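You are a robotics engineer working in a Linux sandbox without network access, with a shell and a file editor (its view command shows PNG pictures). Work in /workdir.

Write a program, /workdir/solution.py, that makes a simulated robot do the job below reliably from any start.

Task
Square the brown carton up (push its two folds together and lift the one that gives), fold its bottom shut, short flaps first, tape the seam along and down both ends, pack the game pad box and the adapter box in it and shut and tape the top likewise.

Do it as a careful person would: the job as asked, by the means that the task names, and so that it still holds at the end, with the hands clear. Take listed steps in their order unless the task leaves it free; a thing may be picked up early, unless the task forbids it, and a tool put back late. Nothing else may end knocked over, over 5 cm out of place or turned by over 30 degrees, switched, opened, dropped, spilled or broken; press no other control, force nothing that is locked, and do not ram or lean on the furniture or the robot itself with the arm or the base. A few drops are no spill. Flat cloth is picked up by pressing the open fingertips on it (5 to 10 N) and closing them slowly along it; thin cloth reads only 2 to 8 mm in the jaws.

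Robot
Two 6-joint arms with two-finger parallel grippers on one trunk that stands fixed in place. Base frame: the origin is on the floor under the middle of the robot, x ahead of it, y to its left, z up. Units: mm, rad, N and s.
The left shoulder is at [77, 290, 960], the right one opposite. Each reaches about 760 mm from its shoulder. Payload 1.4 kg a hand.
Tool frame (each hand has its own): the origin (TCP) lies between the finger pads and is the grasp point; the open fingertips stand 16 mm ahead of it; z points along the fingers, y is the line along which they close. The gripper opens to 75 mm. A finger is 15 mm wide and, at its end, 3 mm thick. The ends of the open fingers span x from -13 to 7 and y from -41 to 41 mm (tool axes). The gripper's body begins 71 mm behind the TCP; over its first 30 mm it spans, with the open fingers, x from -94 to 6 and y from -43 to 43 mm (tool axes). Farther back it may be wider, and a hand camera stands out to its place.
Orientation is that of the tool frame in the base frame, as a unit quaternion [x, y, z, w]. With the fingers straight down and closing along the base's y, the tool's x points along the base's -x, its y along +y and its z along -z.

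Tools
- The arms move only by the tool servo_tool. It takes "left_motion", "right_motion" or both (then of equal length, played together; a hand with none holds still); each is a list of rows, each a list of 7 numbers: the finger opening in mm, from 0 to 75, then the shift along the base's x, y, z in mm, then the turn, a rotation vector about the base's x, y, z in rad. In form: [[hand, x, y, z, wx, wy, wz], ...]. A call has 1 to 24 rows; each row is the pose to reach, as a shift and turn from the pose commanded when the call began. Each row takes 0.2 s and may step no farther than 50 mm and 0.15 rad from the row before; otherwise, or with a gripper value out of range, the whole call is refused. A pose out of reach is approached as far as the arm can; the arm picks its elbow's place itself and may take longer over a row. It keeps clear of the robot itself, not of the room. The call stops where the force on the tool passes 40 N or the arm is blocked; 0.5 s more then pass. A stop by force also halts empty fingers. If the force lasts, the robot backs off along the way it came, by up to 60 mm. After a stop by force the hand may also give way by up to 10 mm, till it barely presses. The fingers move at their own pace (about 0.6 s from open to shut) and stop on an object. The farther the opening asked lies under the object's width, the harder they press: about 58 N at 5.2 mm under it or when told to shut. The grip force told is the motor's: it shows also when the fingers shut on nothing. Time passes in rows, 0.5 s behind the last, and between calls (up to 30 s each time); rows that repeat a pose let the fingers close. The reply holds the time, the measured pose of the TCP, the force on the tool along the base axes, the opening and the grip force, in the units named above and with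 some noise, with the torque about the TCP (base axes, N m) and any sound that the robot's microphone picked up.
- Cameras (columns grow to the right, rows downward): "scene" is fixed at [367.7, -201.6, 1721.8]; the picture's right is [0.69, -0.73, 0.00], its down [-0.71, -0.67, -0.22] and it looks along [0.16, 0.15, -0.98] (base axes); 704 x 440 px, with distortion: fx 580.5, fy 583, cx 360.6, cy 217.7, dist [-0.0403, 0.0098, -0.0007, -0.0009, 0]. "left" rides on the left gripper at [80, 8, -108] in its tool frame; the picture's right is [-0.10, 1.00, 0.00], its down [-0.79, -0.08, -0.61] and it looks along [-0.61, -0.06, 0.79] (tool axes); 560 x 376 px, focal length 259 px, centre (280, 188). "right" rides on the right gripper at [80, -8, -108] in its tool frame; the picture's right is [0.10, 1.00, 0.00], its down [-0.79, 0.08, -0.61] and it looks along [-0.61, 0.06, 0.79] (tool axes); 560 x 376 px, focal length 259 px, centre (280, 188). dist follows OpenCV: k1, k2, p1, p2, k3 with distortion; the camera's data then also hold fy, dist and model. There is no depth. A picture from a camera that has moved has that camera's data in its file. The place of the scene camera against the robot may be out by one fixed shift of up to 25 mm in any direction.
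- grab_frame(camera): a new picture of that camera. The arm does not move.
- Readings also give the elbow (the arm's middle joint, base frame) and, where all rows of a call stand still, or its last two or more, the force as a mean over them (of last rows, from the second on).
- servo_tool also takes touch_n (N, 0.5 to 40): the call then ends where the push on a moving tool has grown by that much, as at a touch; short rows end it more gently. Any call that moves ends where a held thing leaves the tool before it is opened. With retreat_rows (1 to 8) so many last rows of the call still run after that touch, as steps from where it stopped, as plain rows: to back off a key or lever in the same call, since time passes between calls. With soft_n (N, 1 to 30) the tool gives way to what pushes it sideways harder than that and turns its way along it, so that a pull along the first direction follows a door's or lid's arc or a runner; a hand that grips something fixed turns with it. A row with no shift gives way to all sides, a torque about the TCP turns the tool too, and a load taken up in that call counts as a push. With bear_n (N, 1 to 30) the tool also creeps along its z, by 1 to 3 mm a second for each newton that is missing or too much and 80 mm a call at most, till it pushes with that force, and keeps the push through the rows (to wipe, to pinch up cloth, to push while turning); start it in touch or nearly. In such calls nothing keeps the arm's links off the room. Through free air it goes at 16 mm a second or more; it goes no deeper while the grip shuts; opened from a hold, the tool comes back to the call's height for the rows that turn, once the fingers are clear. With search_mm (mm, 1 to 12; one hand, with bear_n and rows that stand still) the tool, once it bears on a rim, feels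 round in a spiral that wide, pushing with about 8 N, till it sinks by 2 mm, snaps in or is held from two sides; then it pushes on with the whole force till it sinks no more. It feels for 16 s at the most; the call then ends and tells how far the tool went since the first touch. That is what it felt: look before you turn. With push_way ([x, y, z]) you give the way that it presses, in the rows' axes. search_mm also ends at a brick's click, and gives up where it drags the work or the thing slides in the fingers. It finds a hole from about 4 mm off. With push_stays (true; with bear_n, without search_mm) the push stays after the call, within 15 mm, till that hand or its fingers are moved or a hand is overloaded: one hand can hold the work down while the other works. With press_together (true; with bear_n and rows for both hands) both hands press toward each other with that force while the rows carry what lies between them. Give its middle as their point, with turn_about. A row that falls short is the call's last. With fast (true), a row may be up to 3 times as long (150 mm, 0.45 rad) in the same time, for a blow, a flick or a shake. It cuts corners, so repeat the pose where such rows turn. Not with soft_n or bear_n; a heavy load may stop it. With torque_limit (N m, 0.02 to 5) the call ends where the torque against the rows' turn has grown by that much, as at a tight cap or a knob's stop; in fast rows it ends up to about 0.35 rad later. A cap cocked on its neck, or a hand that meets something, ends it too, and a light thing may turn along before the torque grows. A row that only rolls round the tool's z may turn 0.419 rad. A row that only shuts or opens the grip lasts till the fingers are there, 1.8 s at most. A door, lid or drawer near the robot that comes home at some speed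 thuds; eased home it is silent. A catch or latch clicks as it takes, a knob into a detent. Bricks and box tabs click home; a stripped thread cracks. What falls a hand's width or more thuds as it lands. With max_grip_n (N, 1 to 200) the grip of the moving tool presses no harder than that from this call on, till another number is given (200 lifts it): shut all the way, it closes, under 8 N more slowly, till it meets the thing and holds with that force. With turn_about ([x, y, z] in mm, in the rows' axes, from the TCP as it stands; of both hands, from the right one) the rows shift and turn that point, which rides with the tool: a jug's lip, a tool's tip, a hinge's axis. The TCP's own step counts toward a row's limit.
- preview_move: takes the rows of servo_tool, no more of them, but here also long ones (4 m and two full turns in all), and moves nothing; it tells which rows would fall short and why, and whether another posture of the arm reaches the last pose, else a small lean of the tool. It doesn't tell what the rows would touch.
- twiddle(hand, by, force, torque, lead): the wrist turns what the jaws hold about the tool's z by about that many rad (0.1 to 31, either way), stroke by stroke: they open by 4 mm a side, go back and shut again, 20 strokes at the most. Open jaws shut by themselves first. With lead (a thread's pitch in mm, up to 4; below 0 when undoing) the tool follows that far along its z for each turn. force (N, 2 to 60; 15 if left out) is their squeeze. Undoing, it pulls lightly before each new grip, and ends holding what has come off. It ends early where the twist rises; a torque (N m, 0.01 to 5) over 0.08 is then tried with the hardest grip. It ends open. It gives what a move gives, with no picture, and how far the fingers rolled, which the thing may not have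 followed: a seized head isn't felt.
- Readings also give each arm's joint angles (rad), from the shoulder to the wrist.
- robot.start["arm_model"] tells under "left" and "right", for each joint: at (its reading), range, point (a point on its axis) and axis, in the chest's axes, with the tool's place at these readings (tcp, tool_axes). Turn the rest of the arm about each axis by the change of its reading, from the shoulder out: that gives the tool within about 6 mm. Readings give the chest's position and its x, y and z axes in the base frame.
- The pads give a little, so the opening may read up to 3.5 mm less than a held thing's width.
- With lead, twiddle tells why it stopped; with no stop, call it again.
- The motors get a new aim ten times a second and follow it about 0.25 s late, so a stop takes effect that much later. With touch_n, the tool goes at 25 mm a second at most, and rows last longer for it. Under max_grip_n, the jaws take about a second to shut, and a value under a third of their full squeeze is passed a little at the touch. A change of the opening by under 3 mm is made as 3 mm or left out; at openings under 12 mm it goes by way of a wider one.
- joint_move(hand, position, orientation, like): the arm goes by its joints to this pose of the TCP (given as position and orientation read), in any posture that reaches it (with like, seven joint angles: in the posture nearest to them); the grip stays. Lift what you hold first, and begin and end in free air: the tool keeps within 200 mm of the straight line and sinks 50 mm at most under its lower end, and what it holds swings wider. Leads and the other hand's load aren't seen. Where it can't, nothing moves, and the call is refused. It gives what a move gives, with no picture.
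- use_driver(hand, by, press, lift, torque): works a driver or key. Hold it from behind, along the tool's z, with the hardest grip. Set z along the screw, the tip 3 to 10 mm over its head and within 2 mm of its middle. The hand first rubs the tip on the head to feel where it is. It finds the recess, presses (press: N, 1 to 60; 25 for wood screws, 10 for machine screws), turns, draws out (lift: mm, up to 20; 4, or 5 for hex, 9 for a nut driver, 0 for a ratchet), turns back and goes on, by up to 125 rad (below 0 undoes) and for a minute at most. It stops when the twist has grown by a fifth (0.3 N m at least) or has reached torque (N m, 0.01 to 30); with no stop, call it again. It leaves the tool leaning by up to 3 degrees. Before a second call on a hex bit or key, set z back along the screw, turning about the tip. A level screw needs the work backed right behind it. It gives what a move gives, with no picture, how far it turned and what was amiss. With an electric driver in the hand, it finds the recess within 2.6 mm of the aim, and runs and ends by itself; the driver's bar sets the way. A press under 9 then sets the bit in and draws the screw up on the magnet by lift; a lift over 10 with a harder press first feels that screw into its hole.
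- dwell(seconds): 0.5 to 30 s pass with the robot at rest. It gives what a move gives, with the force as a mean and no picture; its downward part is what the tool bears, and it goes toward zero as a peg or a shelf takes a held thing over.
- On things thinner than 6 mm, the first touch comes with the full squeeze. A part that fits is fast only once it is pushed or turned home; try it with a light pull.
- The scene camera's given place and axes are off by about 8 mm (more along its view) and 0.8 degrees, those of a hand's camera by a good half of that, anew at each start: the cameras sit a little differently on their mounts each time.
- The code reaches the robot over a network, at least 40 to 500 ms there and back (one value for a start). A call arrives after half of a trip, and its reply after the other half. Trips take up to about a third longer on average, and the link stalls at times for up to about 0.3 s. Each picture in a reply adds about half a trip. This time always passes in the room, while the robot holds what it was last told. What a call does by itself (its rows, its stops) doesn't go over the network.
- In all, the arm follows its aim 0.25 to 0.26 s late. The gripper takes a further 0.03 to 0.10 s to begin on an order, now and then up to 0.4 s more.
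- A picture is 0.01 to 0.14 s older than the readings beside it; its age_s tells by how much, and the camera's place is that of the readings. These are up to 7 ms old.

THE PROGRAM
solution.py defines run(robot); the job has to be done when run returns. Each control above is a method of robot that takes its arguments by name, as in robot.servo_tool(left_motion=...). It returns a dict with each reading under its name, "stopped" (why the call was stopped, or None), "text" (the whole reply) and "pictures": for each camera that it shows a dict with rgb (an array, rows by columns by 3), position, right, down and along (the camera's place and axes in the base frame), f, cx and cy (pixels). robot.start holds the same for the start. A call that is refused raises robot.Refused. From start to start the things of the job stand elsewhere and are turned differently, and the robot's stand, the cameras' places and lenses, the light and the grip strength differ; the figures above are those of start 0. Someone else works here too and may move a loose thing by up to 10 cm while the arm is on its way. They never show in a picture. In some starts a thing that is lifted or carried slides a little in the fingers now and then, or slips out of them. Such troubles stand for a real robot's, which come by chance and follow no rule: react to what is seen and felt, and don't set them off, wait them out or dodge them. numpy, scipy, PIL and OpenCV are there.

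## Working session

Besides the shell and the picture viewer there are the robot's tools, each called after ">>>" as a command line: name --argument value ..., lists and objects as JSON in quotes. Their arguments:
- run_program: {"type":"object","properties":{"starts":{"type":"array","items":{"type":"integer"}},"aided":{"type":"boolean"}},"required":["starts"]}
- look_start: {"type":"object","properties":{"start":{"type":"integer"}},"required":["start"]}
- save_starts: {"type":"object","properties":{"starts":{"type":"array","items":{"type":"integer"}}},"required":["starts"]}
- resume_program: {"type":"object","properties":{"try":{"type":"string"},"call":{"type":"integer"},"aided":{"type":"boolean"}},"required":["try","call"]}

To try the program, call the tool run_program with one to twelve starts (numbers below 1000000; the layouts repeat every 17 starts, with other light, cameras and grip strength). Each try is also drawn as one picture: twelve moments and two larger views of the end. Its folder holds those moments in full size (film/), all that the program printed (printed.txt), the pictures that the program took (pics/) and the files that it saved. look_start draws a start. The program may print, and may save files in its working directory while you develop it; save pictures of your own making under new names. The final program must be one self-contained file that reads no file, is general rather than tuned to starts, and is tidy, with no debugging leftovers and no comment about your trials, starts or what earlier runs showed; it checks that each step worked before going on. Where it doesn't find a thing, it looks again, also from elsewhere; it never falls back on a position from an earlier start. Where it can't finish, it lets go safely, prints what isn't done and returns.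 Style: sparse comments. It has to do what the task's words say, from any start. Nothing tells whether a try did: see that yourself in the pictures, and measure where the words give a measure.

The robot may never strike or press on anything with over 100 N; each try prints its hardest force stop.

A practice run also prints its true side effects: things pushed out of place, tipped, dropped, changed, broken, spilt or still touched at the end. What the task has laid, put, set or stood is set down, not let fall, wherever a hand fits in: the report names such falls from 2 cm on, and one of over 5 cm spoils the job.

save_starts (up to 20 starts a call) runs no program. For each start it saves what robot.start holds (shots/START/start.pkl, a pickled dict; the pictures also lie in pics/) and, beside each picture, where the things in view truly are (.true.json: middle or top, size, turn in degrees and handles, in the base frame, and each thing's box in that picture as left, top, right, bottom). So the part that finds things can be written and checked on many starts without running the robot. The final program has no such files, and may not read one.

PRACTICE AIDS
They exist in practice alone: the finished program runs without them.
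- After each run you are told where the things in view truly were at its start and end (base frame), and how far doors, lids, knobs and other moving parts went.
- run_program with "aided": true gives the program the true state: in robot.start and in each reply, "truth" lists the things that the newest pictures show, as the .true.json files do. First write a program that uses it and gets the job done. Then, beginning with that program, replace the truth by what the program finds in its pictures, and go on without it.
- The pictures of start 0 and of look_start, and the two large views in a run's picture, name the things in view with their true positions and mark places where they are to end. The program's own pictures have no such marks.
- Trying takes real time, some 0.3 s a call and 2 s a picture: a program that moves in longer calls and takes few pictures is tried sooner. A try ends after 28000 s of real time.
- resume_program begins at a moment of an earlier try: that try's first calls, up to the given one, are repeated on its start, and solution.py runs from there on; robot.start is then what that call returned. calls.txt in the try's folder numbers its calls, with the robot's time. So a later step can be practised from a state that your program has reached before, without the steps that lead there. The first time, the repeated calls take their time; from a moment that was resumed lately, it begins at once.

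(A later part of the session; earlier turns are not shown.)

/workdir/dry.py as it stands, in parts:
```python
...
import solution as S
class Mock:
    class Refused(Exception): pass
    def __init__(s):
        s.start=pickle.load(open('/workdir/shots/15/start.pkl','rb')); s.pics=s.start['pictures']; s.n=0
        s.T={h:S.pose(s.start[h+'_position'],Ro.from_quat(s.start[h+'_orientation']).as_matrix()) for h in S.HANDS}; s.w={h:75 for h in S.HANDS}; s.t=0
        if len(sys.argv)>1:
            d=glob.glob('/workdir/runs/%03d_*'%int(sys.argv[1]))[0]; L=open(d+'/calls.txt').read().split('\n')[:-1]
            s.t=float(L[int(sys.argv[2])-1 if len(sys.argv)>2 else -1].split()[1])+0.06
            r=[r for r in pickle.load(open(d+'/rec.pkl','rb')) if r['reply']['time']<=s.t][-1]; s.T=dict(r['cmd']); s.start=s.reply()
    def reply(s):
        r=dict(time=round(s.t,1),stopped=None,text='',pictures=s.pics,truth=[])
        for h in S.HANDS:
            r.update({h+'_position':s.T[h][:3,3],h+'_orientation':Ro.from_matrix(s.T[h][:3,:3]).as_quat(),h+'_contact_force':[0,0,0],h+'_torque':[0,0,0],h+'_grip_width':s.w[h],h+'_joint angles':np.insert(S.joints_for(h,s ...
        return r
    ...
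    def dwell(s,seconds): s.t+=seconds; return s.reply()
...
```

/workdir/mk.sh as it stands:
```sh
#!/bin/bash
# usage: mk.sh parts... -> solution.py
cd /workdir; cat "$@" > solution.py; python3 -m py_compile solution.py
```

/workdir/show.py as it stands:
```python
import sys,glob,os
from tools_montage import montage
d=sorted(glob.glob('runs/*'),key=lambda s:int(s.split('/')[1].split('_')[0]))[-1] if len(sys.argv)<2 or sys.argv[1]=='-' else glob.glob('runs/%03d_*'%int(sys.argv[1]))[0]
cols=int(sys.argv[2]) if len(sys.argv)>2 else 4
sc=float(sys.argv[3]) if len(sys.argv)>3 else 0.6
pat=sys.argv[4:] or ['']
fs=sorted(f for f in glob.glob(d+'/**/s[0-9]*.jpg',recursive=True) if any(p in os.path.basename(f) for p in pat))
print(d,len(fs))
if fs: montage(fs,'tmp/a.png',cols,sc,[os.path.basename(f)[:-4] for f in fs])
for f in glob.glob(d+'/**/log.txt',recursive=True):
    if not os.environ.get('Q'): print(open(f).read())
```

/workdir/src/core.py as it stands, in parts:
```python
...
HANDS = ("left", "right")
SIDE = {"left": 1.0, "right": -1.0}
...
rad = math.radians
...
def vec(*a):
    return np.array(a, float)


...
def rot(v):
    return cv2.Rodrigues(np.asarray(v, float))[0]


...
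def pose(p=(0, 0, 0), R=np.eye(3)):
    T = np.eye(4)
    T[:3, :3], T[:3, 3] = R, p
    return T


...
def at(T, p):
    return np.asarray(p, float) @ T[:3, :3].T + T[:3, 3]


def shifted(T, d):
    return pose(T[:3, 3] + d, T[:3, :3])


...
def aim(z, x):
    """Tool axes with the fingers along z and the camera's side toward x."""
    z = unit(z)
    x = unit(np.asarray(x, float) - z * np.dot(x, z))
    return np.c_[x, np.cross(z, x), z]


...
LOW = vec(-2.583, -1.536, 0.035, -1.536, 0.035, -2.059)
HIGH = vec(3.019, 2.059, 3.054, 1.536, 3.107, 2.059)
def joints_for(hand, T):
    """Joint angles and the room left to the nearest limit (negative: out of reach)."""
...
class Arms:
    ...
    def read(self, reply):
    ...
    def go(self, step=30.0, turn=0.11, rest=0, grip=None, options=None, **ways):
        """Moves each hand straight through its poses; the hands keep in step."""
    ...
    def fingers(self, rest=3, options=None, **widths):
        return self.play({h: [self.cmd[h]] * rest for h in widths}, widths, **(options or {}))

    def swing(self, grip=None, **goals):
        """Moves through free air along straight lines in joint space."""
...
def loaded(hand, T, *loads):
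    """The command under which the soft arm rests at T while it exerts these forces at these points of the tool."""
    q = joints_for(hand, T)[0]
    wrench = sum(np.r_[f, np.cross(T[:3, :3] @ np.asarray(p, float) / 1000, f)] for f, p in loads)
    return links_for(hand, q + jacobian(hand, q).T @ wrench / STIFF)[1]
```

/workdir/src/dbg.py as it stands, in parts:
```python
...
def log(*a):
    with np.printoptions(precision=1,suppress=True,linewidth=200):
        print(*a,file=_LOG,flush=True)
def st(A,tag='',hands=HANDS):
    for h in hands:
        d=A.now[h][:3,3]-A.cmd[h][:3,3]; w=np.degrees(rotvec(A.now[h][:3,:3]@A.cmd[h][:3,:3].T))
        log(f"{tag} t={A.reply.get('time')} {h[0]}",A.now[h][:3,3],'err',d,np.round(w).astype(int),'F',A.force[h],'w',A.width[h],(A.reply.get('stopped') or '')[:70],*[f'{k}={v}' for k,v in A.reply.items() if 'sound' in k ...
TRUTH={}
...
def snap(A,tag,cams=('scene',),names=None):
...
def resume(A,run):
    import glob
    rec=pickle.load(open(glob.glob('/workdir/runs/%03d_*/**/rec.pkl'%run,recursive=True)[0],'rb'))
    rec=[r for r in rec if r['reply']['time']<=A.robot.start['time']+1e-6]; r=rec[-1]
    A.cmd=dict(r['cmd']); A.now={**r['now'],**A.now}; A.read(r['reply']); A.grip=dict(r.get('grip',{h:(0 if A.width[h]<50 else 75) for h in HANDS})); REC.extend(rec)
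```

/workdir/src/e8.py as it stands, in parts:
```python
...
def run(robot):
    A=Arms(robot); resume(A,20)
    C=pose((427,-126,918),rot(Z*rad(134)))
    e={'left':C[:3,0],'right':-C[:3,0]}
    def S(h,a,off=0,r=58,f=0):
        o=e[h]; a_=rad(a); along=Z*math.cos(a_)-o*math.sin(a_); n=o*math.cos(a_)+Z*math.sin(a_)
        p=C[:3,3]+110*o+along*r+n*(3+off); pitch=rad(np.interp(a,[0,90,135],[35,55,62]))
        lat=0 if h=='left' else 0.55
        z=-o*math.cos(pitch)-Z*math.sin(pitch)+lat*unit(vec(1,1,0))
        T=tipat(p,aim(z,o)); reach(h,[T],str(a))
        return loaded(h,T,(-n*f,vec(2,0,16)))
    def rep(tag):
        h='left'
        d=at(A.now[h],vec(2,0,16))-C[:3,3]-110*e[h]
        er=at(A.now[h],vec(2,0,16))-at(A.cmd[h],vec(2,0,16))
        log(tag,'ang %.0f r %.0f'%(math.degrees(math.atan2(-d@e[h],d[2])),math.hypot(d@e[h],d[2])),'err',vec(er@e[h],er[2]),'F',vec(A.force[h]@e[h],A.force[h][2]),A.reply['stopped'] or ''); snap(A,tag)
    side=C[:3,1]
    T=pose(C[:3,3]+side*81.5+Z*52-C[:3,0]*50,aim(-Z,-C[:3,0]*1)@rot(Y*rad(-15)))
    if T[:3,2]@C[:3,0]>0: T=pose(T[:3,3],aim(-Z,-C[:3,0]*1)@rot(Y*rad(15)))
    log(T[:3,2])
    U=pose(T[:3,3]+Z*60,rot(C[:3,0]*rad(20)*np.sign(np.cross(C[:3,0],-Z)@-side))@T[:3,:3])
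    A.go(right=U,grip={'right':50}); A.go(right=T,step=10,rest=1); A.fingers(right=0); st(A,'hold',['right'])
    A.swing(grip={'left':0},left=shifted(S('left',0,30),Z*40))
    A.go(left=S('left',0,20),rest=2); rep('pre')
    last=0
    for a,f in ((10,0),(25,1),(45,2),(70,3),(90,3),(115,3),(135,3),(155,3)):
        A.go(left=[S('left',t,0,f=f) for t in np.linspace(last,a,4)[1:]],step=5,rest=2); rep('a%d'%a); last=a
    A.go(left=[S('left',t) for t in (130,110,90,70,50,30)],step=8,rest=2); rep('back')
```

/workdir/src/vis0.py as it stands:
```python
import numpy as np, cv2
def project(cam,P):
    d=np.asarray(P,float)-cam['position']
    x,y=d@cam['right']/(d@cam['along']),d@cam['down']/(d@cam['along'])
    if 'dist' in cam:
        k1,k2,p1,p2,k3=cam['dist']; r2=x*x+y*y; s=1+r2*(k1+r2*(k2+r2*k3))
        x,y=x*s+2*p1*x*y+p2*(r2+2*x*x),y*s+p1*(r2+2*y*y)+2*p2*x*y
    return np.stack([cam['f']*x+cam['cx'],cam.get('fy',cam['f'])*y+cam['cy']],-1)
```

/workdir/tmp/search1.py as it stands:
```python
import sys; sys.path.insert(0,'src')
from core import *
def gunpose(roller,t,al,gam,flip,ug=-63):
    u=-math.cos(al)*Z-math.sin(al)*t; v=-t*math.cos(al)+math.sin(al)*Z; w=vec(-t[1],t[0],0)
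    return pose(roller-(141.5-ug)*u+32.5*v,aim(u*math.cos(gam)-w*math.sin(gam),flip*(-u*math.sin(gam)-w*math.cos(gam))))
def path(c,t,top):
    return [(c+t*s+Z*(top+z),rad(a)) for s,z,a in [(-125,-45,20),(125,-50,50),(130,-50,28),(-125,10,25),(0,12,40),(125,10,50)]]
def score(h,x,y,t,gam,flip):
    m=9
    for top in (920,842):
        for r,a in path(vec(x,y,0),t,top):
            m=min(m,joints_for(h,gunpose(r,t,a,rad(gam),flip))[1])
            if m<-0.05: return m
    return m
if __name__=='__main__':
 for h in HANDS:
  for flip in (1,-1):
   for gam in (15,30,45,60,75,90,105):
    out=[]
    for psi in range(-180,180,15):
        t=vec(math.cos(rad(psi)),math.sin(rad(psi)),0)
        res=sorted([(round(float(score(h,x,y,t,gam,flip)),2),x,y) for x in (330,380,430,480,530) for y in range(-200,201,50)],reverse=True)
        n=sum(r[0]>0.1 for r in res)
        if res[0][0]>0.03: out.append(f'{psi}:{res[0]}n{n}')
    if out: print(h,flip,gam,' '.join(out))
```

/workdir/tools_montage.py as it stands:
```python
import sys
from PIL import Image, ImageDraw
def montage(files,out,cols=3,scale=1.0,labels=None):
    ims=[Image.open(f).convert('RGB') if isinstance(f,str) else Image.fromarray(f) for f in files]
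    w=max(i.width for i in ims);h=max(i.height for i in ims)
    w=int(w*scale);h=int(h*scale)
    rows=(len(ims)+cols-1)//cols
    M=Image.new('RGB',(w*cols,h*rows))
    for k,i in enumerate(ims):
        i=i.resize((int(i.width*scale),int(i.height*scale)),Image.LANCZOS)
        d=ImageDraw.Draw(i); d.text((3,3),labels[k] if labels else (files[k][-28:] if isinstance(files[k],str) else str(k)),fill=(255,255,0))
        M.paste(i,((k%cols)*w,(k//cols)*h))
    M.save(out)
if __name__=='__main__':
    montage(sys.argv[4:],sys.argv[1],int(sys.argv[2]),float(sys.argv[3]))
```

```bash
cd /workdir && cat > tmp/search2.py <<'E'
import sys; sys.path.insert(0,'src'); sys.path.insert(0,'tmp')
from search1 import *
def path(c,t,top):
    return [(c+t*s+Z*(top+z),rad(a)) for s,z,a in [(-125,-45,10),(125,-50,55),(130,-50,25),(-125,10,25),(0,12,40),(125,10,50)]]
def score(h,x,y,t,gam,flip):
    m=9;w=None
    for top in (924,842):
        for i,(r,a) in enumerate(path(vec(x,y,0),t,top)):
            q,k=joints_for(h,gunpose(r,t,a,rad(gam),flip,-58))
            if k<m:
                m=k; j=np.argmin(np.r_[q-LOW,HIGH-q]); w='%d%s%d'%(i,'lh'[j//6],j%6+1) if abs(np.r_[q-LOW,HIGH-q].min()-k)<1e-6 else '%dR '%i
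    return m,w
for gam in (70,90):
  for psi in (90,105,120,135):
    t=vec(math.cos(rad(psi)),math.sin(rad(psi)),0)
    print('gam',gam,'psi',psi)
    for x in (340,400,460,520):
        print('  ',x,' '.join('%5.2f %s'%score('right',x,y,t,gam,-1) for y in (-300,-250,-200,-150,-100,-50,0)))
E
python3 tmp/search2.py
```

```text
gam 70 psi 90
   340  0.18 1h5  0.17 1h5  0.10 5h4 -0.55 5R  -1.41 5R  -2.34 5R  -3.33 5R 
   400  0.26 1h5  0.23 1h5  0.20 1h5 -0.31 5R  -1.15 5R  -2.08 5R  -3.10 5R 
   460  0.36 1h5  0.31 1h5  0.27 1h5 -0.34 5R  -1.13 5R  -2.01 5R  -2.98 5R 
   520  0.45 1h5  0.39 1h5  0.05 5R  -0.61 5R  -1.35 5R  -2.18 5R  -3.11 5R 
gam 70 psi 105
   340  0.21 1h5  0.20 1h5  0.19 1h5  0.18 1h5  0.10 5R  -0.63 5R  -1.45 5R 
   400  0.35 1h5  0.31 1h5  0.28 1h5  0.26 1h5  0.24 1h5 -0.38 5R  -1.17 5R 
   460  0.49 1h5  0.43 1h5  0.39 1h5  0.35 1h5  0.31 5R  -0.39 5R  -1.16 5R 
   520  0.62 1h5  0.55 1h5  0.50 1h5  0.45 1h5  0.10 5R  -0.59 5R  -1.34 5R 
gam 70 psi 120
   340  0.22 1h5  0.23 1h5  0.23 1h5  0.24 1h5  0.24 1h5  0.24 1h5  0.11 5R 
   400  0.30 2h3  0.39 1h5  0.37 1h5  0.36 1h5  0.35 1h5  0.34 1h5  0.27 5R 
   460  0.35 1h3  0.49 2h3  0.53 1h5  0.50 1h5  0.47 1h5  0.45 1h5  0.25 5R 
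   520  0.46 1h3  0.64 2h3  0.68 1h5  0.63 1h5  0.59 1h5  0.55 1h5  0.10 5R 
gam 70 psi 135
   340  0.15 2l2  0.22 1h5  0.27 1h5  0.30 1h5  0.33 1h5  0.35 1h5  0.36 1h5
   400  0.00 1h3  0.16 1h3  0.33 2h3  0.45 2h3  0.48 1h5  0.48 1h5  0.48 1h5
   460 -0.01 1h3  0.16 1h3  0.34 1h3  0.53 2h3  0.64 1h5  0.62 1h5  0.60 1h5
   520  0.07 1h3  0.23 1h3  0.41 1h3  0.60 1h3  0.71 1l4  0.76 1h5  0.73 1h5
gam 90 psi 90
   340  0.08 0h3  0.02 0h3 -0.00 0h3  0.00 0h3  0.04 0h3  0.13 0h3 -0.28 5R 
   400  0.20 1l4  0.15 0h3  0.12 0h3  0.13 0h3  0.18 0h3  0.21 5R  -0.50 5R 
   460  0.28 1l4  0.34 0h3  0.31 0h3  0.32 0h3  0.36 0h3 -0.10 5R  -0.81 5R 
   520  0.38 1l4  0.49 1l4  0.50 0l4  0.50 0l4  0.15 5R  -0.50 5R  -1.22 5R 
gam 90 psi 105
   340 -0.04 1l4  0.09 1l4  0.08 0h3  0.06 0h3  0.07 0h3  0.13 0h3  0.22 0h3
   400  0.00 1l4  0.12 1l4  0.24 1l4  0.23 0h3  0.24 0h3  0.30 0h3  0.39 0h3
   460  0.07 1l4  0.18 1l4  0.29 1l4  0.41 1l4  0.45 0h3  0.49 0l4  0.29 5R 
   520  0.16 1l4  0.26 1l4  0.36 1l4  0.48 1l4  0.53 0l4  0.54 0l4 -0.00 5R 
gam 90 psi 120
   340 -0.26 1l4 -0.10 1l4  0.03 1l4  0.15 1l4  0.18 0h3  0.21 0h3  0.28 0h3
   400 -0.24 1l4 -0.09 1l4  0.04 1l4  0.16 1l4  0.28 1l4  0.41 1l4  0.48 0h3
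   460 -0.17 1l4 -0.04 1l4  0.07 1l4  0.19 1l4  0.31 1l4  0.44 1l4  0.53 0l4
   520 -0.07 1l4  0.03 1l4  0.14 1l4  0.24 1l4  0.36 1l4  0.49 1l4  0.60 0l4
gam 90 psi 135
   340 -1.04 1l4 -0.36 1l4 -0.18 1l4 -0.04 1l4  0.08 1l4  0.20 1l4  0.33 1l4
   400 -2.22 1l4 -0.42 1l4 -0.20 1l4 -0.06 1l4  0.07 1l4  0.19 1l4  0.32 1l4
   460 -0.80 1l4 -0.34 1l4 -0.17 1l4 -0.03 1l4  0.09 1l4  0.21 1l4  0.33 1l4
   520 -0.35 1l4 -0.21 1l4 -0.09 1l4  0.02 1l4  0.13 1l4  0.25 1l4  0.37 1l4
```

```bash
cd /workdir && cat > tmp/search3.py <<'E'
import sys; sys.path.insert(0,'src')
from core import *
def why(h,T):
    q,k=joints_for(h,T); d=np.r_[q-LOW,HIGH-q]; j=np.argmin(d)
    return k,('%s%d'%('lh'[j//6],j%6+1) if abs(d.min()-k)<1e-6 else 'R ')
def tipat(p,R,pt=vec(2,0,16)): return pose(p-R@pt,R)
def S(h,c,psi,a,pitch,r=58,skew=0):
    o=SIDE[h]*vec(math.cos(rad(psi)),math.sin(rad(psi)),0); a=rad(a); pitch=rad(pitch)
    p=c+110*o+(Z*math.cos(a)-o*math.sin(a))*r
    return tipat(p,aim(-o*math.cos(pitch)-Z*math.sin(pitch),o))
if __name__=='__main__':
  for top in (918,838):
    for psi in (80,90,100):
      print('top',top,'psi',psi)
      for y in (-150,-100,-50):
        c=vec(450,y,top)
        print('  y',y,' | '.join(' '.join('%5.2f%s'%why(h,S(h,c,psi,a,p)) for a,p in ((0,20),(0,35),(0,50),(90,50),(135,60),(135,70))) for h in HANDS))
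E
python3 tmp/search3.py
cat > tmp/edge.py <<'E'
import sys,pickle,cv2,numpy as np; sys.path.insert(0,'src')
from vis0 import project
ims=[]
for s in range(17):
    cam=pickle.load(open(f'shots/{s}/start.pkl','rb'))['pictures']['scene']
    xs,ys=np.meshgrid(np.arange(900,100,-4.),np.arange(450,-700,-4.),indexing='ij')
    uv=project(cam,np.stack([xs,ys,np.full_like(xs,740)],-1)).astype(np.float32)
    im=cv2.remap(cam['rgb'],uv[...,0],uv[...,1],cv2.INTER_LINEAR)[:,:,::-1].copy()
    f=lambda x,y:(int((450-y)/4),int((900-x)/4))
    cv2.rectangle(im,f(533,-7),f(367,-233),(0,0,255),1); cv2.putText(im,str(s),(3,18),0,.6,(0,255,255),2)
    ims.append(im)
ims=[ims[i] for i in (0,1,2,3,4,5,6,7,8,9,10,11,12,13,15)]
cv2.imwrite('tmp/a.png',np.vstack([np.hstack(ims[i:i+5]) for i in (0,5,10)]))
E
python3 tmp/edge.py
```

```text
top 918 psi 80
  y -150  0.38l5  0.33R  -0.15R  -0.02R  -0.06R  -0.43R  |  0.02h4  0.20h4  0.23h4  0.59h4  0.65h4  0.58h4
  y -100  0.34l5  0.37h4  0.10R   0.32R   0.32R   0.02R  |  0.31l5  0.42h4  0.36h4  0.70h4  0.72h4  0.61h4
  y -50  0.31h4  0.24h4  0.11h4  0.45h4  0.46h4  0.32h4 |  0.34l5  0.61l5  0.47h4  0.78h4  0.77h4  0.62h4
top 918 psi 90
  y -150  0.52l5  0.74l5  0.38R   0.38R   0.28R  -0.19R  | -0.41h4 -0.12h4  0.00h4  0.38h4  0.50h4  0.48h4
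  y -100  0.44l5  0.68l5  0.45h4  0.68h4  0.61h4  0.26R  | -0.12h4  0.08h4  0.13h4  0.49h4  0.57h4  0.51h4
  y -50  0.37l5  0.63l5  0.41h4  0.69h4  0.65h4  0.46h4 |  0.24h4  0.29h4  0.25h4  0.58h4  0.62h4  0.52h4
top 918 psi 100
  y -150  0.71l5  0.88l5  0.67h4  0.69R   0.55R   0.01R  | -0.90h4 -0.49h4 -0.26h4  0.16h4  0.33h4  0.37h4
  y -100  0.61l5  0.81l5  0.67h4  0.87h4  0.76h4  0.46R  | -0.61h4 -0.29h4 -0.13h4  0.27h4  0.40h4  0.40h4
  y -50  0.51l5  0.74l5  0.64h4  0.87h4  0.80h4  0.57h4 | -0.35h4 -0.10h4 -0.03h4  0.35h4  0.45h4  0.40h4
top 838 psi 80
  y -150  0.38l5  0.64l5  0.36R   0.36R   0.25R  -0.11R  |  0.10l6  0.40l6  0.53h4  0.78l6  0.79l6  0.85l6
  y -100  0.34l5  0.60l5  0.49h4  0.70R   0.63R   0.34R  |  0.31l5  0.58l5  0.67h4  0.89l5  0.93l6  0.89h4
  y -50  0.31l5  0.55h4  0.45h4  0.73h4  0.73h4  0.60h4 |  0.34l5  0.61l5  0.78h4  0.93l5  1.05h4  0.90h4
top 838 psi 90
  y -150  0.52l5  0.74l5  0.77h4  0.75R   0.59R   0.14R  | -0.23l6  0.13l6  0.31h4  0.54l6  0.58l6  0.65l6
  y -100  0.44l5  0.68l5  0.76h4  0.96h4  0.88h4  0.59R  |  0.03l6  0.34l6  0.44h4  0.71l6  0.72l6  0.78l6
  y -50  0.37l5  0.63l5  0.72h4  0.94l5  0.91h4  0.73h4 |  0.32l5  0.56l6  0.56h4  0.86l6  0.85l6  0.79h4
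top 838 psi 100
  y -150  0.71l5  0.88l5  0.98h4  1.05R   0.86R   0.34R  | -0.52h4 -0.15h4  0.08h4  0.32l6  0.37l6  0.47l6
  y -100  0.61l5  0.81l5  0.97h4  1.07l5  1.03h4  0.76h4 | -0.31h4  0.03h4  0.20h4  0.47l6  0.51l6  0.59l6
  y -50  0.51l5  0.74l5  0.94h4  1.03l5  1.06h4  0.83h4 | -0.06h4  0.21h4  0.30h4  0.62l6  0.64l6  0.67h4
```

View /workdir/tmp/a.png

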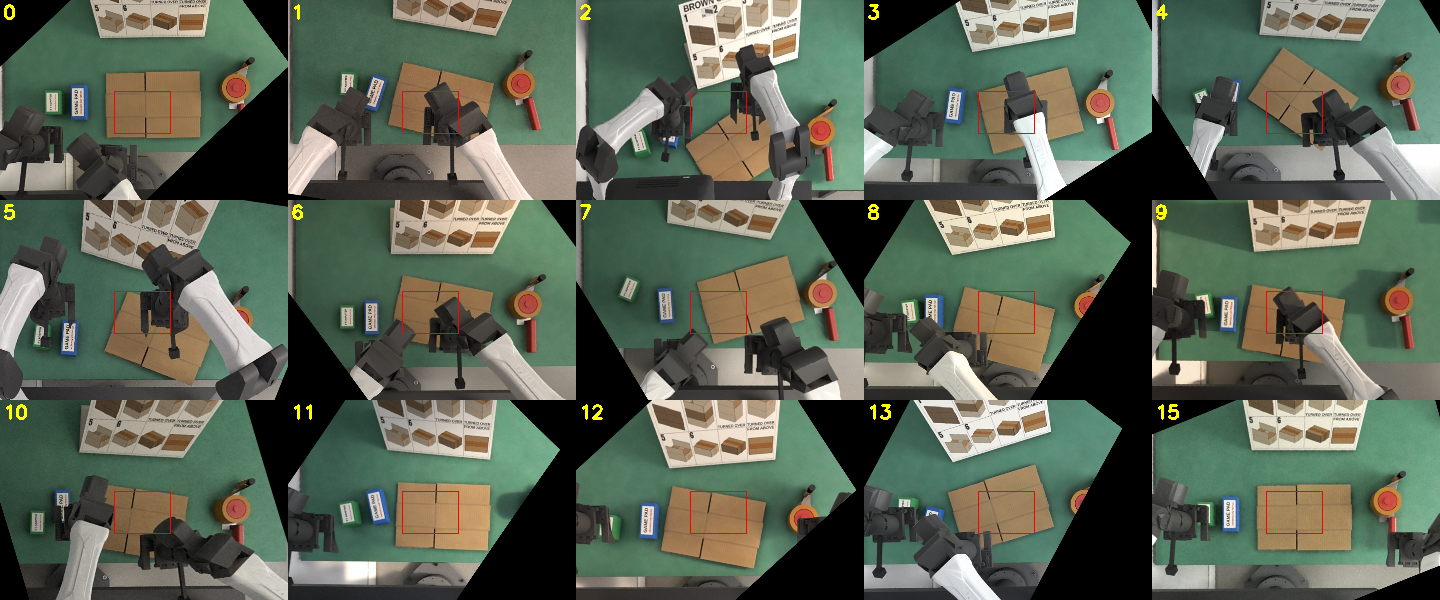

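```bash
cd /workdir
cat > src/f0.py <<'E'
PT=vec(-3,0,16)
def tipat(p,R,pt=PT): return pose(p-R@pt,R)
def flapgrip(crease,head,h,side=-1,out=54,tw=15):
    d=vec(math.cos(rad(head)),math.sin(rad(head)),0)
    z=d*math.cos(rad(h))-Z*math.sin(rad(h))
    return pose(crease-out*z,aim(z,np.cross(Z,d)*side)@rot(Y*rad(tw)))
def pointing(head,pitch):
    d=vec(math.cos(rad(head)),math.sin(rad(head)),0)
    return aim(d*math.cos(rad(pitch))-Z*math.sin(rad(pitch)),-d*math.sin(rad(pitch))-Z*math.cos(rad(pitch)))
def short(C,h,a,off=0,r=55,f=0):
    o=Y*SIDE[h]; a_=rad(a); along=Z*math.cos(a_)-o*math.sin(a_); n=o*math.cos(a_)+Z*math.sin(a_)
    T=C@tipat(110*o+along*r+n*(6+off),pointing(-90*SIDE[h],np.interp(a,[0,90,135],[42,50,62])))
    return loaded(h,T,(-C[:3,:3]@n*f,PT))
def long_(C,h,a,off=0,r=58,f=0,t=8):
    o=X*SIDE[h]; a_=rad(a); along=Z*math.cos(a_)-o*math.sin(a_); n=o*math.cos(a_)+Z*math.sin(a_)
    T=C@tipat(80*o+4*Z+t*SIDE[h]*Y+along*r+n*(7+off),pointing(-90,36) if h=='left' else pointing(25,34))
    return loaded(h,T,(-C[:3,:3]@n*f,PT))
E
cat > src/e9.py <<'E'
def run(robot):
    A=Arms(robot); resume(A,14)
    c0=vec(446.5,-186,823)
    T=flapgrip(c0+vec(-51,0,81.5),0,10)
    A.swing(right=shifted(T@pose((0,0,-50)),vec(0,0,90)),grip={'right':60}); A.go(right=[T@pose((0,0,-50)),shifted(T,vec(0,0,-5))],step=12,rest=2)
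    A.go(right=T,step=3,rest=4,grip={'right':0})
    def W(phi,lift,c,head=0):
        f=rad(phi); z=740+131*math.sin(f)+83*math.cos(f)+lift
        C=pose((*c,z),rot(Z*rad(head))@rot(Y*f))
        return loaded('right',flapgrip(at(C,vec(-51,0,81.5)),head,phi+3),(Z*1.0,vec(0,0,60)))
    c1=vec(420,-100)
    A.go(right=[W(phi,20,c0[:2]+(c1-c0[:2])*phi/70) for phi in range(10,71,10)],step=12,turn=0.07)
    A.go(right=[W(83,12,c1)],step=12,turn=0.05,rest=2); st(A,'83',['right'])
    A.go(right=W(83,-2,c1),step=5,rest=2)
    A.fingers(right=50)
    A.go(right=shifted(A.cmd['right'],vec(14,0,0)),step=5); A.go(right=flapgrip(vec(*c1,1020)+vec(96,0,0),0,60),step=10)
    A.swing(right=tipat(vec(430,-300,1080),pointing(50,50)),grip={'right':75}); snap(A,'free')
    t=TRUTH['brown carton']; yaw=rad(t['yaw']+90); R=rot(Z*yaw); C=pose(vec(*t['centre'][:2],918)+R@vec(81.5,0,0),R); log(C[:3,3],t['yaw'])
    A.swing(grip={'left':75},**{h:short(C,h,0,45) for h in HANDS})
    A.go(rest=2,**{h:short(C,h,0,12) for h in HANDS})
    def rep(tag):
        for h in HANDS:
            o=C[:3,1]*SIDE[h]
            d=at(A.now[h],PT)-C[:3,3]-110*o
            log(tag,h,'ang %.0f r %.0f'%(math.degrees(math.atan2(-d@o,d[2])),math.hypot(d@o,d[2])),'F',A.force[h],A.reply['stopped'] or '')
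        snap(A,tag)
    last=0
    for a,f in ((10,1),(30,3),(60,3),(90,3),(115,3),(135,3),(150,4)):
        A.go(step=6,rest=2,**{h:[short(C,h,t,0,f=f) for t in np.linspace(last,a,4)[1:]] for h in HANDS}); rep('a%d'%a); last=a
    robot.dwell(seconds=10)
    A.go(step=8,**{h:[short(C,h,t) for t in (130,110,90,70)]+[short(C,h,60,50)] for h in HANDS}); rep('back')
    robot.dwell(seconds=10); snap(A,'wait')
E
./mk.sh src/core.py src/dbg.py src/gun0.py src/f0.py src/e9.py; sed -i "s/truth=\[\])/truth=TR)/; s/^class Mock:/TR=[dict(name='brown carton',centre=[350,-100,871],yaw=-90,tilt=90)]\nclass Mock:/" dry.py; python3 dry.py 14 25
```

```text
call 4 right margin -0.33 row 24/24 [ 458. -106. 1038.] [ 0.67  0.97  0.24  1.86  1.97 -0.87] ['go:172', 'run:303']
call 5 right margin -0.39 row 5/7 [ 457. -125.  987.] [ 0.6   1.07  0.24  1.92  1.83 -0.95] ['go:172', 'run:304']
call 6 right margin -0.37 row 1/5 [ 458. -124.  984.] [ 0.6   1.06  0.26  1.91  1.83 -0.95] ['go:172', 'run:305']
call 7 right margin -0.37 row 1/3 [ 461. -122.  977.] [ 0.6   1.09  0.24  1.9   1.83 -0.95] ['fingers:175', 'run:306']
call 8 right margin -0.36 row 1/3 [ 466. -122.  977.] [ 0.59  1.09  0.24  1.9   1.84 -0.96] ['go:172', 'run:307']
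call 9 right margin -0.34 row 1/10 [ 476. -120.  986.] [ 0.59  1.08  0.24  1.87  1.86 -0.96] ['go:172', 'run:307']
call 10 right margin -0.15 row 1/11 [ 493. -126. 1065.] [ 0.6   0.86  0.33  1.68  2.   -0.9 ] ['swing:184', 'run:308']
call 11 right margin -0.01 row 14/14 [ 432. -275.  981.] [-0.18  0.47  1.33  1.54  0.75 -1.84] ['swing:184', 'run:310']
call 12 right margin 0.05 row 1/4 [ 432. -258.  981.] [-0.14  0.45  1.36  1.49  0.74 -1.78] ['go:172', 'run:311']
dry run done: 20 calls, t=112
```

```bash
cd /workdir && cat src/core.py src/f0.py > tmp/lib.py && cat > tmp/s4.py <<'E'
import sys; sys.path.insert(0,'tmp')
from lib import *
for hand,side,sg in (('right',-1,1),('left',1,1)):
 for x in (390,420,450):
  for yaw in (0,15) if hand=='right' else (0,-15):
    out=[]
    for tw in (15,25,35):
      r=[]
      for t in (-40,0,40):
        C=pose((x,-90,922),rot(Z*rad(yaw)))
        T=flapgrip(at(C,vec(81.5,t,0)),yaw,87,side,54,tw)
        r.append('%5.2f'%joints_for(hand,T)[1])
      out.append('tw%d '%tw+' '.join(r))
    print(hand,x,yaw,' | '.join(out))
E
python3 tmp/s4.py
```

```text
right 390 0 tw15 -0.37 -0.47 -0.85 | tw25 -0.44 -0.71 -1.14 | tw35 -0.53 -0.95 -1.41
right 390 15 tw15 -0.25 -0.33 -0.55 | tw25 -0.37 -0.42 -0.74 | tw35 -0.42 -0.58 -0.94
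right 420 0 tw15 -0.48 -0.82 -1.21 | tw25 -0.69 -1.07 -1.50 | tw35 -0.89 -1.31 -1.78
right 420 15 tw15 -0.38 -0.60 -0.87 | tw25 -0.48 -0.75 -1.06 | tw35 -0.59 -0.90 -1.25
right 450 0 tw15 -0.87 -1.21 -1.60 | tw25 -1.08 -1.46 -1.89 | tw35 -1.28 -1.70 -2.17
right 450 15 tw15 -0.74 -0.96 -1.22 | tw25 -0.84 -1.10 -1.40 | tw35 -0.94 -1.24 -1.59
left 390 0 tw15 -3.17 -2.57 -2.02 | tw25 -3.65 -3.01 -2.42 | tw35 -4.10 -3.42 -2.79
left 390 -15 tw15 -2.94 -2.45 -2.02 | tw25 -3.32 -2.79 -2.31 | tw35 -3.68 -3.12 -2.60
left 420 0 tw15 -3.53 -2.94 -2.38 | tw25 -4.02 -3.38 -2.78 | tw35 -4.47 -3.79 -3.15
left 420 -15 tw15 -3.26 -2.79 -2.36 | tw25 -3.64 -3.12 -2.65 | tw35 -4.00 -3.45 -2.94
left 450 0 tw15 -3.92 -3.32 -2.77 | tw25 -4.41 -3.77 -3.17 | tw35 -4.86 -4.18 -3.55
left 450 -15 tw15 -3.61 -3.15 -2.73 | tw25 -3.99 -3.48 -3.01 | tw35 -4.35 -3.80 -3.30
```

```bash
cd /workdir && cat > tmp/s4.py <<'E'
import sys; sys.path.insert(0,'tmp')
from lib import *
for hand,side in (('right',-1),('right',1)):
 for x in (390,420,450):
  for yaw in (0,15,30):
    out=[]
    for tw in (-35,-20,0,20):
      r=[]
      for t in (-60,-20,20):
        C=pose((x,-90,922),rot(Z*rad(yaw)))
        T=flapgrip(at(C,vec(81.5,t,0)),yaw,87,side,54,tw)
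        r.append('%5.2f'%joints_for(hand,T)[1])
      out.append('tw%d '%tw+' '.join(r))
    print(side,x,yaw,' | '.join(out))
E
python3 tmp/s4.py
```

```text
-1 390 0 tw-35  0.34  0.39  0.42 | tw-20  0.23  0.22  0.18 | tw0  0.02 -0.10 -0.26 | tw20 -0.40 -0.40 -0.79
-1 390 15 tw-35  0.05  0.13  0.19 | tw-20  0.04  0.06  0.05 | tw0 -0.03 -0.11 -0.26 | tw20 -0.19 -0.35 -0.49
-1 390 30 tw-35 -0.39 -0.25 -0.10 | tw-20 -0.25 -0.13 -0.08 | tw0 -0.07 -0.09 -0.14 | tw20 -0.02 -0.11 -0.31
-1 420 0 tw-35  0.25  0.29  0.31 | tw-20  0.12  0.08 -0.05 | tw0 -0.24 -0.30 -0.60 | tw20 -0.42 -0.76 -1.15
-1 420 15 tw-35 -0.19 -0.07 -0.01 | tw-20 -0.24 -0.21 -0.19 | tw0 -0.25 -0.31 -0.49 | tw20 -0.32 -0.54 -0.81
-1 420 30 tw-35 -0.60 -0.43 -0.30 | tw-20 -0.43 -0.34 -0.29 | tw0 -0.26 -0.27 -0.32 | tw20 -0.23 -0.25 -0.39
-1 450 0 tw-35  0.11  0.09 -0.02 | tw-20 -0.17 -0.23 -0.42 | tw0 -0.44 -0.68 -0.98 | tw20 -0.81 -1.15 -1.53
-1 450 15 tw-35 -0.46 -0.40 -0.39 | tw-20 -0.48 -0.51 -0.57 | tw0 -0.57 -0.69 -0.86 | tw20 -0.69 -0.90 -1.16
-1 450 30 tw-35 -1.05 -0.86 -0.71 | tw-20 -0.85 -0.74 -0.67 | tw0 -0.64 -0.63 -0.67 | tw20 -0.49 -0.58 -0.71
1 390 0 tw-35 -0.51 -0.59 -0.72 | tw-20 -0.14 -0.29 -0.45 | tw0  0.13  0.09  0.03 | tw20  0.31  0.25  0.15
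1 390 15 tw-35 -0.32 -0.47 -0.50 | tw-20 -0.11 -0.23 -0.39 | tw0  0.03  0.01 -0.02 | tw20  0.09  0.14  0.18
1 390 30 tw-35 -0.08 -0.22 -0.39 | tw-20 -0.08 -0.12 -0.22 | tw0 -0.16 -0.09 -0.07 | tw20 -0.31 -0.14 -0.03
1 420 0 tw-35 -0.53 -0.72 -1.08 | tw-20 -0.41 -0.42 -0.61 | tw0  0.03 -0.03 -0.16 | tw20  0.23  0.25  0.18
1 420 15 tw-35 -0.39 -0.56 -0.81 | tw-20 -0.31 -0.33 -0.51 | tw0 -0.24 -0.26 -0.25 | tw20 -0.09 -0.02  0.02
1 420 30 tw-35 -0.24 -0.31 -0.44 | tw-20 -0.29 -0.29 -0.34 | tw0 -0.41 -0.31 -0.27 | tw20 -0.57 -0.38 -0.25
1 450 0 tw-35 -0.79 -1.11 -1.47 | tw-20 -0.45 -0.70 -0.99 | tw0 -0.25 -0.25 -0.40 | tw20  0.11  0.12  0.10
1 450 15 tw-35 -0.72 -0.92 -1.16 | tw-20 -0.59 -0.71 -0.88 | tw0 -0.46 -0.48 -0.55 | tw20 -0.39 -0.31 -0.29
1 450 30 tw-35 -0.58 -0.65 -0.76 | tw-20 -0.67 -0.65 -0.69 | tw0 -0.83 -0.71 -0.65 | tw20 -1.02 -0.82 -0.66
```

```bash
cd /workdir && sed -i 's/out=54,tw=15/out=56,tw=-32/' src/f0.py && sed -i 's/vec(-51,0,81.5)/vec(-51,-20,81.5)/g; s/c1=vec(420,-100)/c1=vec(420,-85)/; s/vec(96,0,0),0,60/vec(96,-20,0),0,60/' src/e9.py && sed -i "s/centre=\[350,-100,871\]/centre=[338,-85,871]/" dry.py && ./mk.sh src/core.py src/dbg.py src/gun0.py src/f0.py src/e9.py; python3 dry.py 14 25
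```

```text
call 1 right margin 0.03 row 22/22 [ 299. -232. 1012.] [ 0.21 -1.42  3.02  0.13  1.22 -1.53] ['swing:184', 'run:296']
call 2 right margin -2.39 row 10/15 [ 315. -222.  917.] [ 0.28  2.27  3.38 -3.92  1.29 -1.52] ['go:172', 'run:296']
call 3 right margin -0.67 row 1/6 [ 340. -206.  912.] [ 0.35  0.67  3.26 -2.2   1.36 -1.51] ['go:172', 'run:297']
call 4 right margin -0.25 row 1/24 [ 343. -203.  925.] [ 0.36  0.26  3.25 -1.79  1.37 -1.51] ['go:172', 'run:303']
call 12 right margin 0.06 row 14/14 [ 419. -260.  981.] [-0.15  0.4   1.43  1.48  0.75 -1.79] ['swing:184', 'run:310']
dry run done: 21 calls, t=112
```

```bash
cd /workdir && cat src/core.py src/f0.py > tmp/lib.py && cat > tmp/s4.py <<'E'
import sys; sys.path.insert(0,'tmp')
from lib import *
import itertools
for hand in HANDS:
  res=[]
  s=SIDE[hand]
  for side,tw in ((s,-35),(s,-25),(-s,15),(-s,22)):
   for t in (-60,-30,0,30,60):
    for y0 in (-190,-140,-90):
     for h in (10,20,30):
      for yf in (-90,-50):
       ms=[]
       for x in (390,450):
        T=flapgrip(vec(x-51,y0+t,903),0,h,side,56,tw)
        F=flapgrip(vec(x+81.5,yf+t,922),0,87,side,56,tw)
        ms+=[joints_for(hand,T)[1],joints_for(hand,shifted(T,vec(-45,0,0)))[1],joints_for(hand,F)[1]]
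       res.append((round(min(ms),2),side,tw,t,y0,h,yf,np.round(ms,2).tolist()))
  res.sort(reverse=True)
  for h in (10,20,30):
    for r in [r for r in res if r[5]==h][:3]: print(hand,r)
E
python3 tmp/s4.py
```

```text
left (np.float64(-0.06), -1.0, 22, 60, -90, 10, -50, [0.14, 0.18, 0.03, 0.16, 0.14, -0.06])
left (np.float64(-0.06), -1.0, 22, 60, -140, 10, -50, [0.23, 0.16, 0.03, 0.29, 0.25, -0.06])
left (np.float64(-0.06), -1.0, 22, 60, -190, 10, -50, [0.21, 0.15, 0.03, 0.27, 0.23, -0.06])
left (np.float64(-0.06), -1.0, 22, 60, -90, 20, -50, [0.06, -0.06, 0.03, 0.16, 0.09, -0.06])
left (np.float64(-0.09), -1.0, 22, 60, -140, 20, -50, [0.02, -0.09, 0.03, 0.12, 0.05, -0.06])
left (np.float64(-0.11), -1.0, 22, 60, -190, 20, -50, [-0.01, -0.11, 0.03, 0.08, 0.02, -0.06])
left (np.float64(-0.21), -1.0, 22, 60, -90, 30, -50, [-0.08, -0.21, 0.03, 0.03, -0.05, -0.06])
left (np.float64(-0.24), -1.0, 22, 30, -90, 30, -50, [-0.12, -0.24, -0.03, 0.0, -0.08, -0.21])
left (np.float64(-0.25), -1.0, 22, 60, -140, 30, -50, [-0.13, -0.25, 0.03, -0.02, -0.1, -0.06])
right (np.float64(-0.08), 1.0, 22, 60, -90, 10, -90, [-0.08, -0.04, 0.07, -0.0, -0.07, 0.02])
right (np.float64(-0.09), 1.0, 15, 30, -90, 10, -90, [-0.05, -0.06, 0.11, -0.01, -0.05, -0.09])
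right (np.float64(-0.09), -1.0, -35, 30, -90, 10, -90, [-0.09, -0.06, 0.42, -0.03, -0.08, -0.07])
right (np.float64(-0.0), 1.0, 22, 60, -90, 20, -90, [0.1, -0.0, 0.07, 0.22, 0.13, 0.02])
right (np.float64(-0.03), -1.0, -35, 0, -90, 20, -90, [0.01, -0.03, 0.4, 0.13, 0.03, 0.03])
right (np.float64(-0.05), 1.0, 22, 30, -90, 20, -50, [0.01, -0.05, 0.05, 0.15, 0.04, -0.02])
right (np.float64(0.05), 1.0, 22, -60, -190, 30, -50, [0.05, 0.05, 0.26, 0.17, 0.07, 0.14])
right (np.float64(0.05), 1.0, 22, -60, -190, 30, -90, [0.05, 0.05, 0.32, 0.17, 0.07, 0.12])
right (np.float64(0.04), -1.0, -35, -30, -90, 30, -90, [0.08, 0.04, 0.37, 0.19, 0.1, 0.1])
```

```bash
cd /workdir && python3 - <<'E'
s=open('src/e9.py').read()
a=s.index('    c0=vec'); b=s.index("    A.swing(right=tipat(vec(430,-300")
s=s[:a].replace('resume(A,14)','resume(A,20)')+'''    def near(c,yaw,dz=0,h=90):
        C=pose((*c,922+dz),rot(Z*rad(yaw)))
        return flapgrip(at(C,vec(-81.5,0,0)),yaw,h,-1,56,-10)
    c0=(427,-126); c1=(420,-85)
    A.go(right=near(c0,44,70),grip={'right':50}); A.go(right=near(c0,44),step=10,rest=1); A.fingers(right=0)
    A.go(right=[near(c0,44,12),near(c1,0,12),near(c1,0,-1)],step=8,turn=0.08,rest=2); A.fingers(right=50); A.go(right=near(c1,0,70),step=15)
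'''+s[b:]
open('src/e9.py','w').write(s)
E
./mk.sh src/core.py src/dbg.py src/gun0.py src/f0.py src/e9.py; python3 dry.py 20 42
```

```text
call 1 right margin -0.17 row 7/7 [ 368. -183. 1048.] [ 0.4   0.27  1.23  1.71  1.41 -1.94] ['go:172', 'run:298']
call 2 right margin -0.13 row 1/8 [ 368. -183. 1038.] [ 0.4   0.25  1.29  1.67  1.41 -1.94] ['go:172', 'run:298']
call 4 right margin 0.07 row 2/19 [ 368. -183.  990.] [ 0.4   0.22  1.52  1.46  1.41 -1.94] ['go:172', 'run:299']
call 6 right margin -0.03 row 5/5 [ 338.  -85. 1048.] [ 0.69  0.37  1.09  1.57  1.44 -0.87] ['go:172', 'run:299']
call 7 right margin -0.01 row 1/8 [ 357. -109. 1051.] [ 0.58  0.34  1.11  1.54  1.38 -0.89] ['swing:184', 'run:300']
call 8 right margin 0.06 row 14/14 [ 419. -260.  981.] [-0.15  0.4   1.43  1.48  0.75 -1.79] ['swing:184', 'run:302']
dry run done: 17 calls, t=126
```

```bash
cd /workdir && sed -i 's/56,-10)/56,-3)/; s/near(c0,44,70)/near(c0,44,55,72)/; s/near(c1,0,70)/near(c1,0,55,72)/' src/e9.py && ./mk.sh src/core.py src/dbg.py src/gun0.py src/f0.py src/e9.py; python3 dry.py 20 42
```

```text
call 8 right margin 0.06 row 14/14 [ 419. -260.  981.] [-0.15  0.4   1.43  1.48  0.75 -1.79] ['swing:184', 'run:302']
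dry run done: 17 calls, t=125
```

>>> resume_program --try "020_start15" --call 42 --aided true

```text
start 15: the program ran to its end; ended at 130 s after 29 calls; force stops 0; side effects: none; picture: runs/023_start15/film.png
truly, at the start (base frame, mm): brown carton middle [440.0, -85.0, 742.0], turned -90.0 degrees; game pad box middle [450.0, 125.0, 760.0], turned -90.0 degrees; brown carton inside top [395.0, -85.0, 823.0], turned -90.0 degrees; adapter box middle [450.0, 220.0, 765.0], turned -90.0 degrees; red tape gun middle [460.0, -494.0, 769.0], turned 0.0 degrees; brown carton right bottom flap middle [353.0, -275.0, 745.0], turned to -0.0 degrees (shut 90.0, open 0.0); brown carton back bottom flap middle [349.0, -245.0, 751.0], turned to 0.0 degrees (shut 90.0, open 0.0); brown carton left bottom flap middle [353.0, -55.0, 748.0], turned to 0.0 degrees (shut 90.0, open 0.0); brown carton left wall middle [440.0, -55.0, 748.0], turned to 2.0 degrees (shut 90.0, open 0.0); brown carton front bottom flap middle [349.0, -85.0, 742.0], turned to 0.0 degrees (shut 90.0, open 0.0); brown carton back wall middle [440.0, -245.0, 751.0], turned to 178.0 degrees (shut 90.0, open 0.0); brown carton left top flap middle [527.0, -55.0, 748.0], turned to 0.0 degrees (shut 90.0, open 0.0); brown carton front top flap middle [531.0, -85.0, 742.0], turned to 0.0 degrees (shut 90.0, open 0.0); brown carton back top flap middle [531.0, -245.0, 751.0], turned to 0.0 degrees (shut 90.0, open 0.0)
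truly, at the end (base frame, mm): brown carton middle [336.0, -83.0, 871.0], turned -91.0 degrees; game pad box middle [450.0, 125.0, 760.0], turned -90.0 degrees; brown carton inside top [417.0, -84.0, 916.0], turned -91.0 degrees; adapter box middle [450.0, 220.0, 765.0], turned -90.0 degrees; brown carton right bottom flap middle [417.0, -158.0, 917.0], turned to 92.3 degrees (shut 90.0, open 0.0); brown carton left bottom flap middle [418.0, -16.0, 918.0], turned to 90.4 degrees (shut 90.0, open 0.0); brown carton front bottom flap middle [336.0, -83.0, 963.0], turned to 0.3 degrees (shut 90.0, open 0.0); brown carton right wall middle [415.0, -199.0, 871.0], turned to 88.3 degrees (shut 90.0, open 0.0); brown carton left wall middle [420.0, 25.0, 871.0], turned to 88.3 degrees (shut 90.0, open 0.0); brown carton back bottom flap middle [499.0, -91.0, 963.0], turned to -0.3 degrees (shut 90.0, open 0.0); brown carton back wall middle [499.0, -91.0, 871.0], turned to 91.7 degrees (shut 90.0, open 0.0); brown carton right top flap middle [415.0, -199.0, 784.0], turned to -0.0 degrees (shut 90.0, open 0.0); brown carton left top flap middle [419.0, 24.0, 784.0], turned to 1.2 degrees (shut 90.0, open 0.0); brown carton front top flap middle [336.0, -83.0, 780.0], turned to 0.7 degrees (shut 90.0, open 0.0); brown carton back top flap middle [499.0, -91.0, 780.0], turned to 0.5 degrees (shut 90.0, open 0.0); red tape gun middle [460.0, -494.0, 769.0], turned 0.0 degrees
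truly, parts that move: brown carton right bottom flap turns from 90 (shut) to 0 (open) degrees: -0 at the start, -0 to 152 on the way, 92.3 at the end; brown carton back bottom flap turns from 90 (shut) to 0 (open) degrees: 0 at the start, -0.3 to 0 on the way, -0.3 at the end; brown carton left bottom flap turns from 90 (shut) to 0 (open) degrees: 0 at the start, 0 to 149.2 on the way, 90.4 at the end; brown carton left wall turns from 90 (shut) to 0 (open) degrees: 2 at the start, 2 to 89 on the way, 88.3 at the end; brown carton front bottom flap turns from 90 (shut) to 0 (open) degrees: 0 at the start, -0.4 to 0.3 on the way, 0.3 at the end; brown carton back wall turns from 90 (shut) to 0 (open) degrees: 178 at the start, 91 to 178 on the way, 91.7 at the end; brown carton left top flap turns from 90 (shut) to 0 (open) degrees: 0 at the start, 0 to 1.2 on the way, 1.2 at the end; brown carton front top flap turns from 90 (shut) to 0 (open) degrees: 0 at the start, 0 to 1.4 on the way, 0.7 at the end
```

```bash
cd /workdir && python3 show.py - 4 0.55
```

```text
runs/023_start15 10
   free lW=88.8 rW=88.8 ncarton[335, -84, 871] y-91.0 t90
[416.5 -85.4 918. ] -91.0
a10 left ang 0 r 55 F [-1.9  2.8 -0.7] 
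a10 right ang 1 r 54 F [ 2.9 -3.2  0.8] 
   a10 lB=5.6 lW=88.6 rB=6.1 rW=88.6 ncarton[335, -84, 871] y-91.0 t90
a30 left ang 18 r 52 F [-2.3  5.1  0.5] 
a30 right ang 16 r 48 F [ 1.  -5.6  2.1] 
   a30 lB=20.4 lW=88.6 rB=19.8 rW=88.6 ncarton[335, -84, 871] y-91.0 t90
a60 left ang 48 r 51 F [-0.2  4.2  3.6] 
a60 right ang 48 r 47 F [ 3.3 -4.7  5.6] 
   a60 lB=46.5 lW=88.6 rB=49.6 rW=88.6 ncarton[335, -84, 871] y-91.0 t90
a90 left ang 79 r 51 F [-1.9  2.8  3.8] 
a90 right ang 80 r 46 F [-0.2 -3.2  5.6] 
   a90 lB=79 lW=88.6 rB=87.4 rW=88.6 ncarton[335, -84, 871] y-91.0 t90
a115 left ang 105 r 53 F [-2.4  0.4  3.1] 
a115 right ang 106 r 54 F [1.2 1.1 4.3] 
   a115 lB=106.8 lW=88.6 rB=113.8 rW=88.6 ncarton[335, -84, 871] y-91.0 t90
a135 left ang 127 r 54 F [-2.5 -0.1  2.5] 
a135 right ang 126 r 55 F [-0.3  1.9  3. ] 
   a135 lB=128.1 lW=88.6 rB=133.4 rW=88.6 ncarton[335, -84, 871] y-91.0 t90
a150 left ang 148 r 57 F [ 2.2 -5.5  2.2] 
a150 right ang 145 r 54 F [-0.2  3.8  3.8] 
   a150 lB=149.2 lW=88.3 rB=152 rW=88.3 ncarton[336, -84, 871] y-91.0 t90
back left ang 17 r 75 F [ 4.5 -2.2  0.7] 
back right ang 15 r 76 F [-2.8  0.6 -1.6] 
   back lB=90.4 lW=88.3 rB=92.3 rW=88.3 ncarton[336, -83, 871] y-91.0 t90
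   wait lB=90.4 lW=88.3 rB=92.3 rW=88.3 ncarton[336, -83, 871] y-91.0 t90
```

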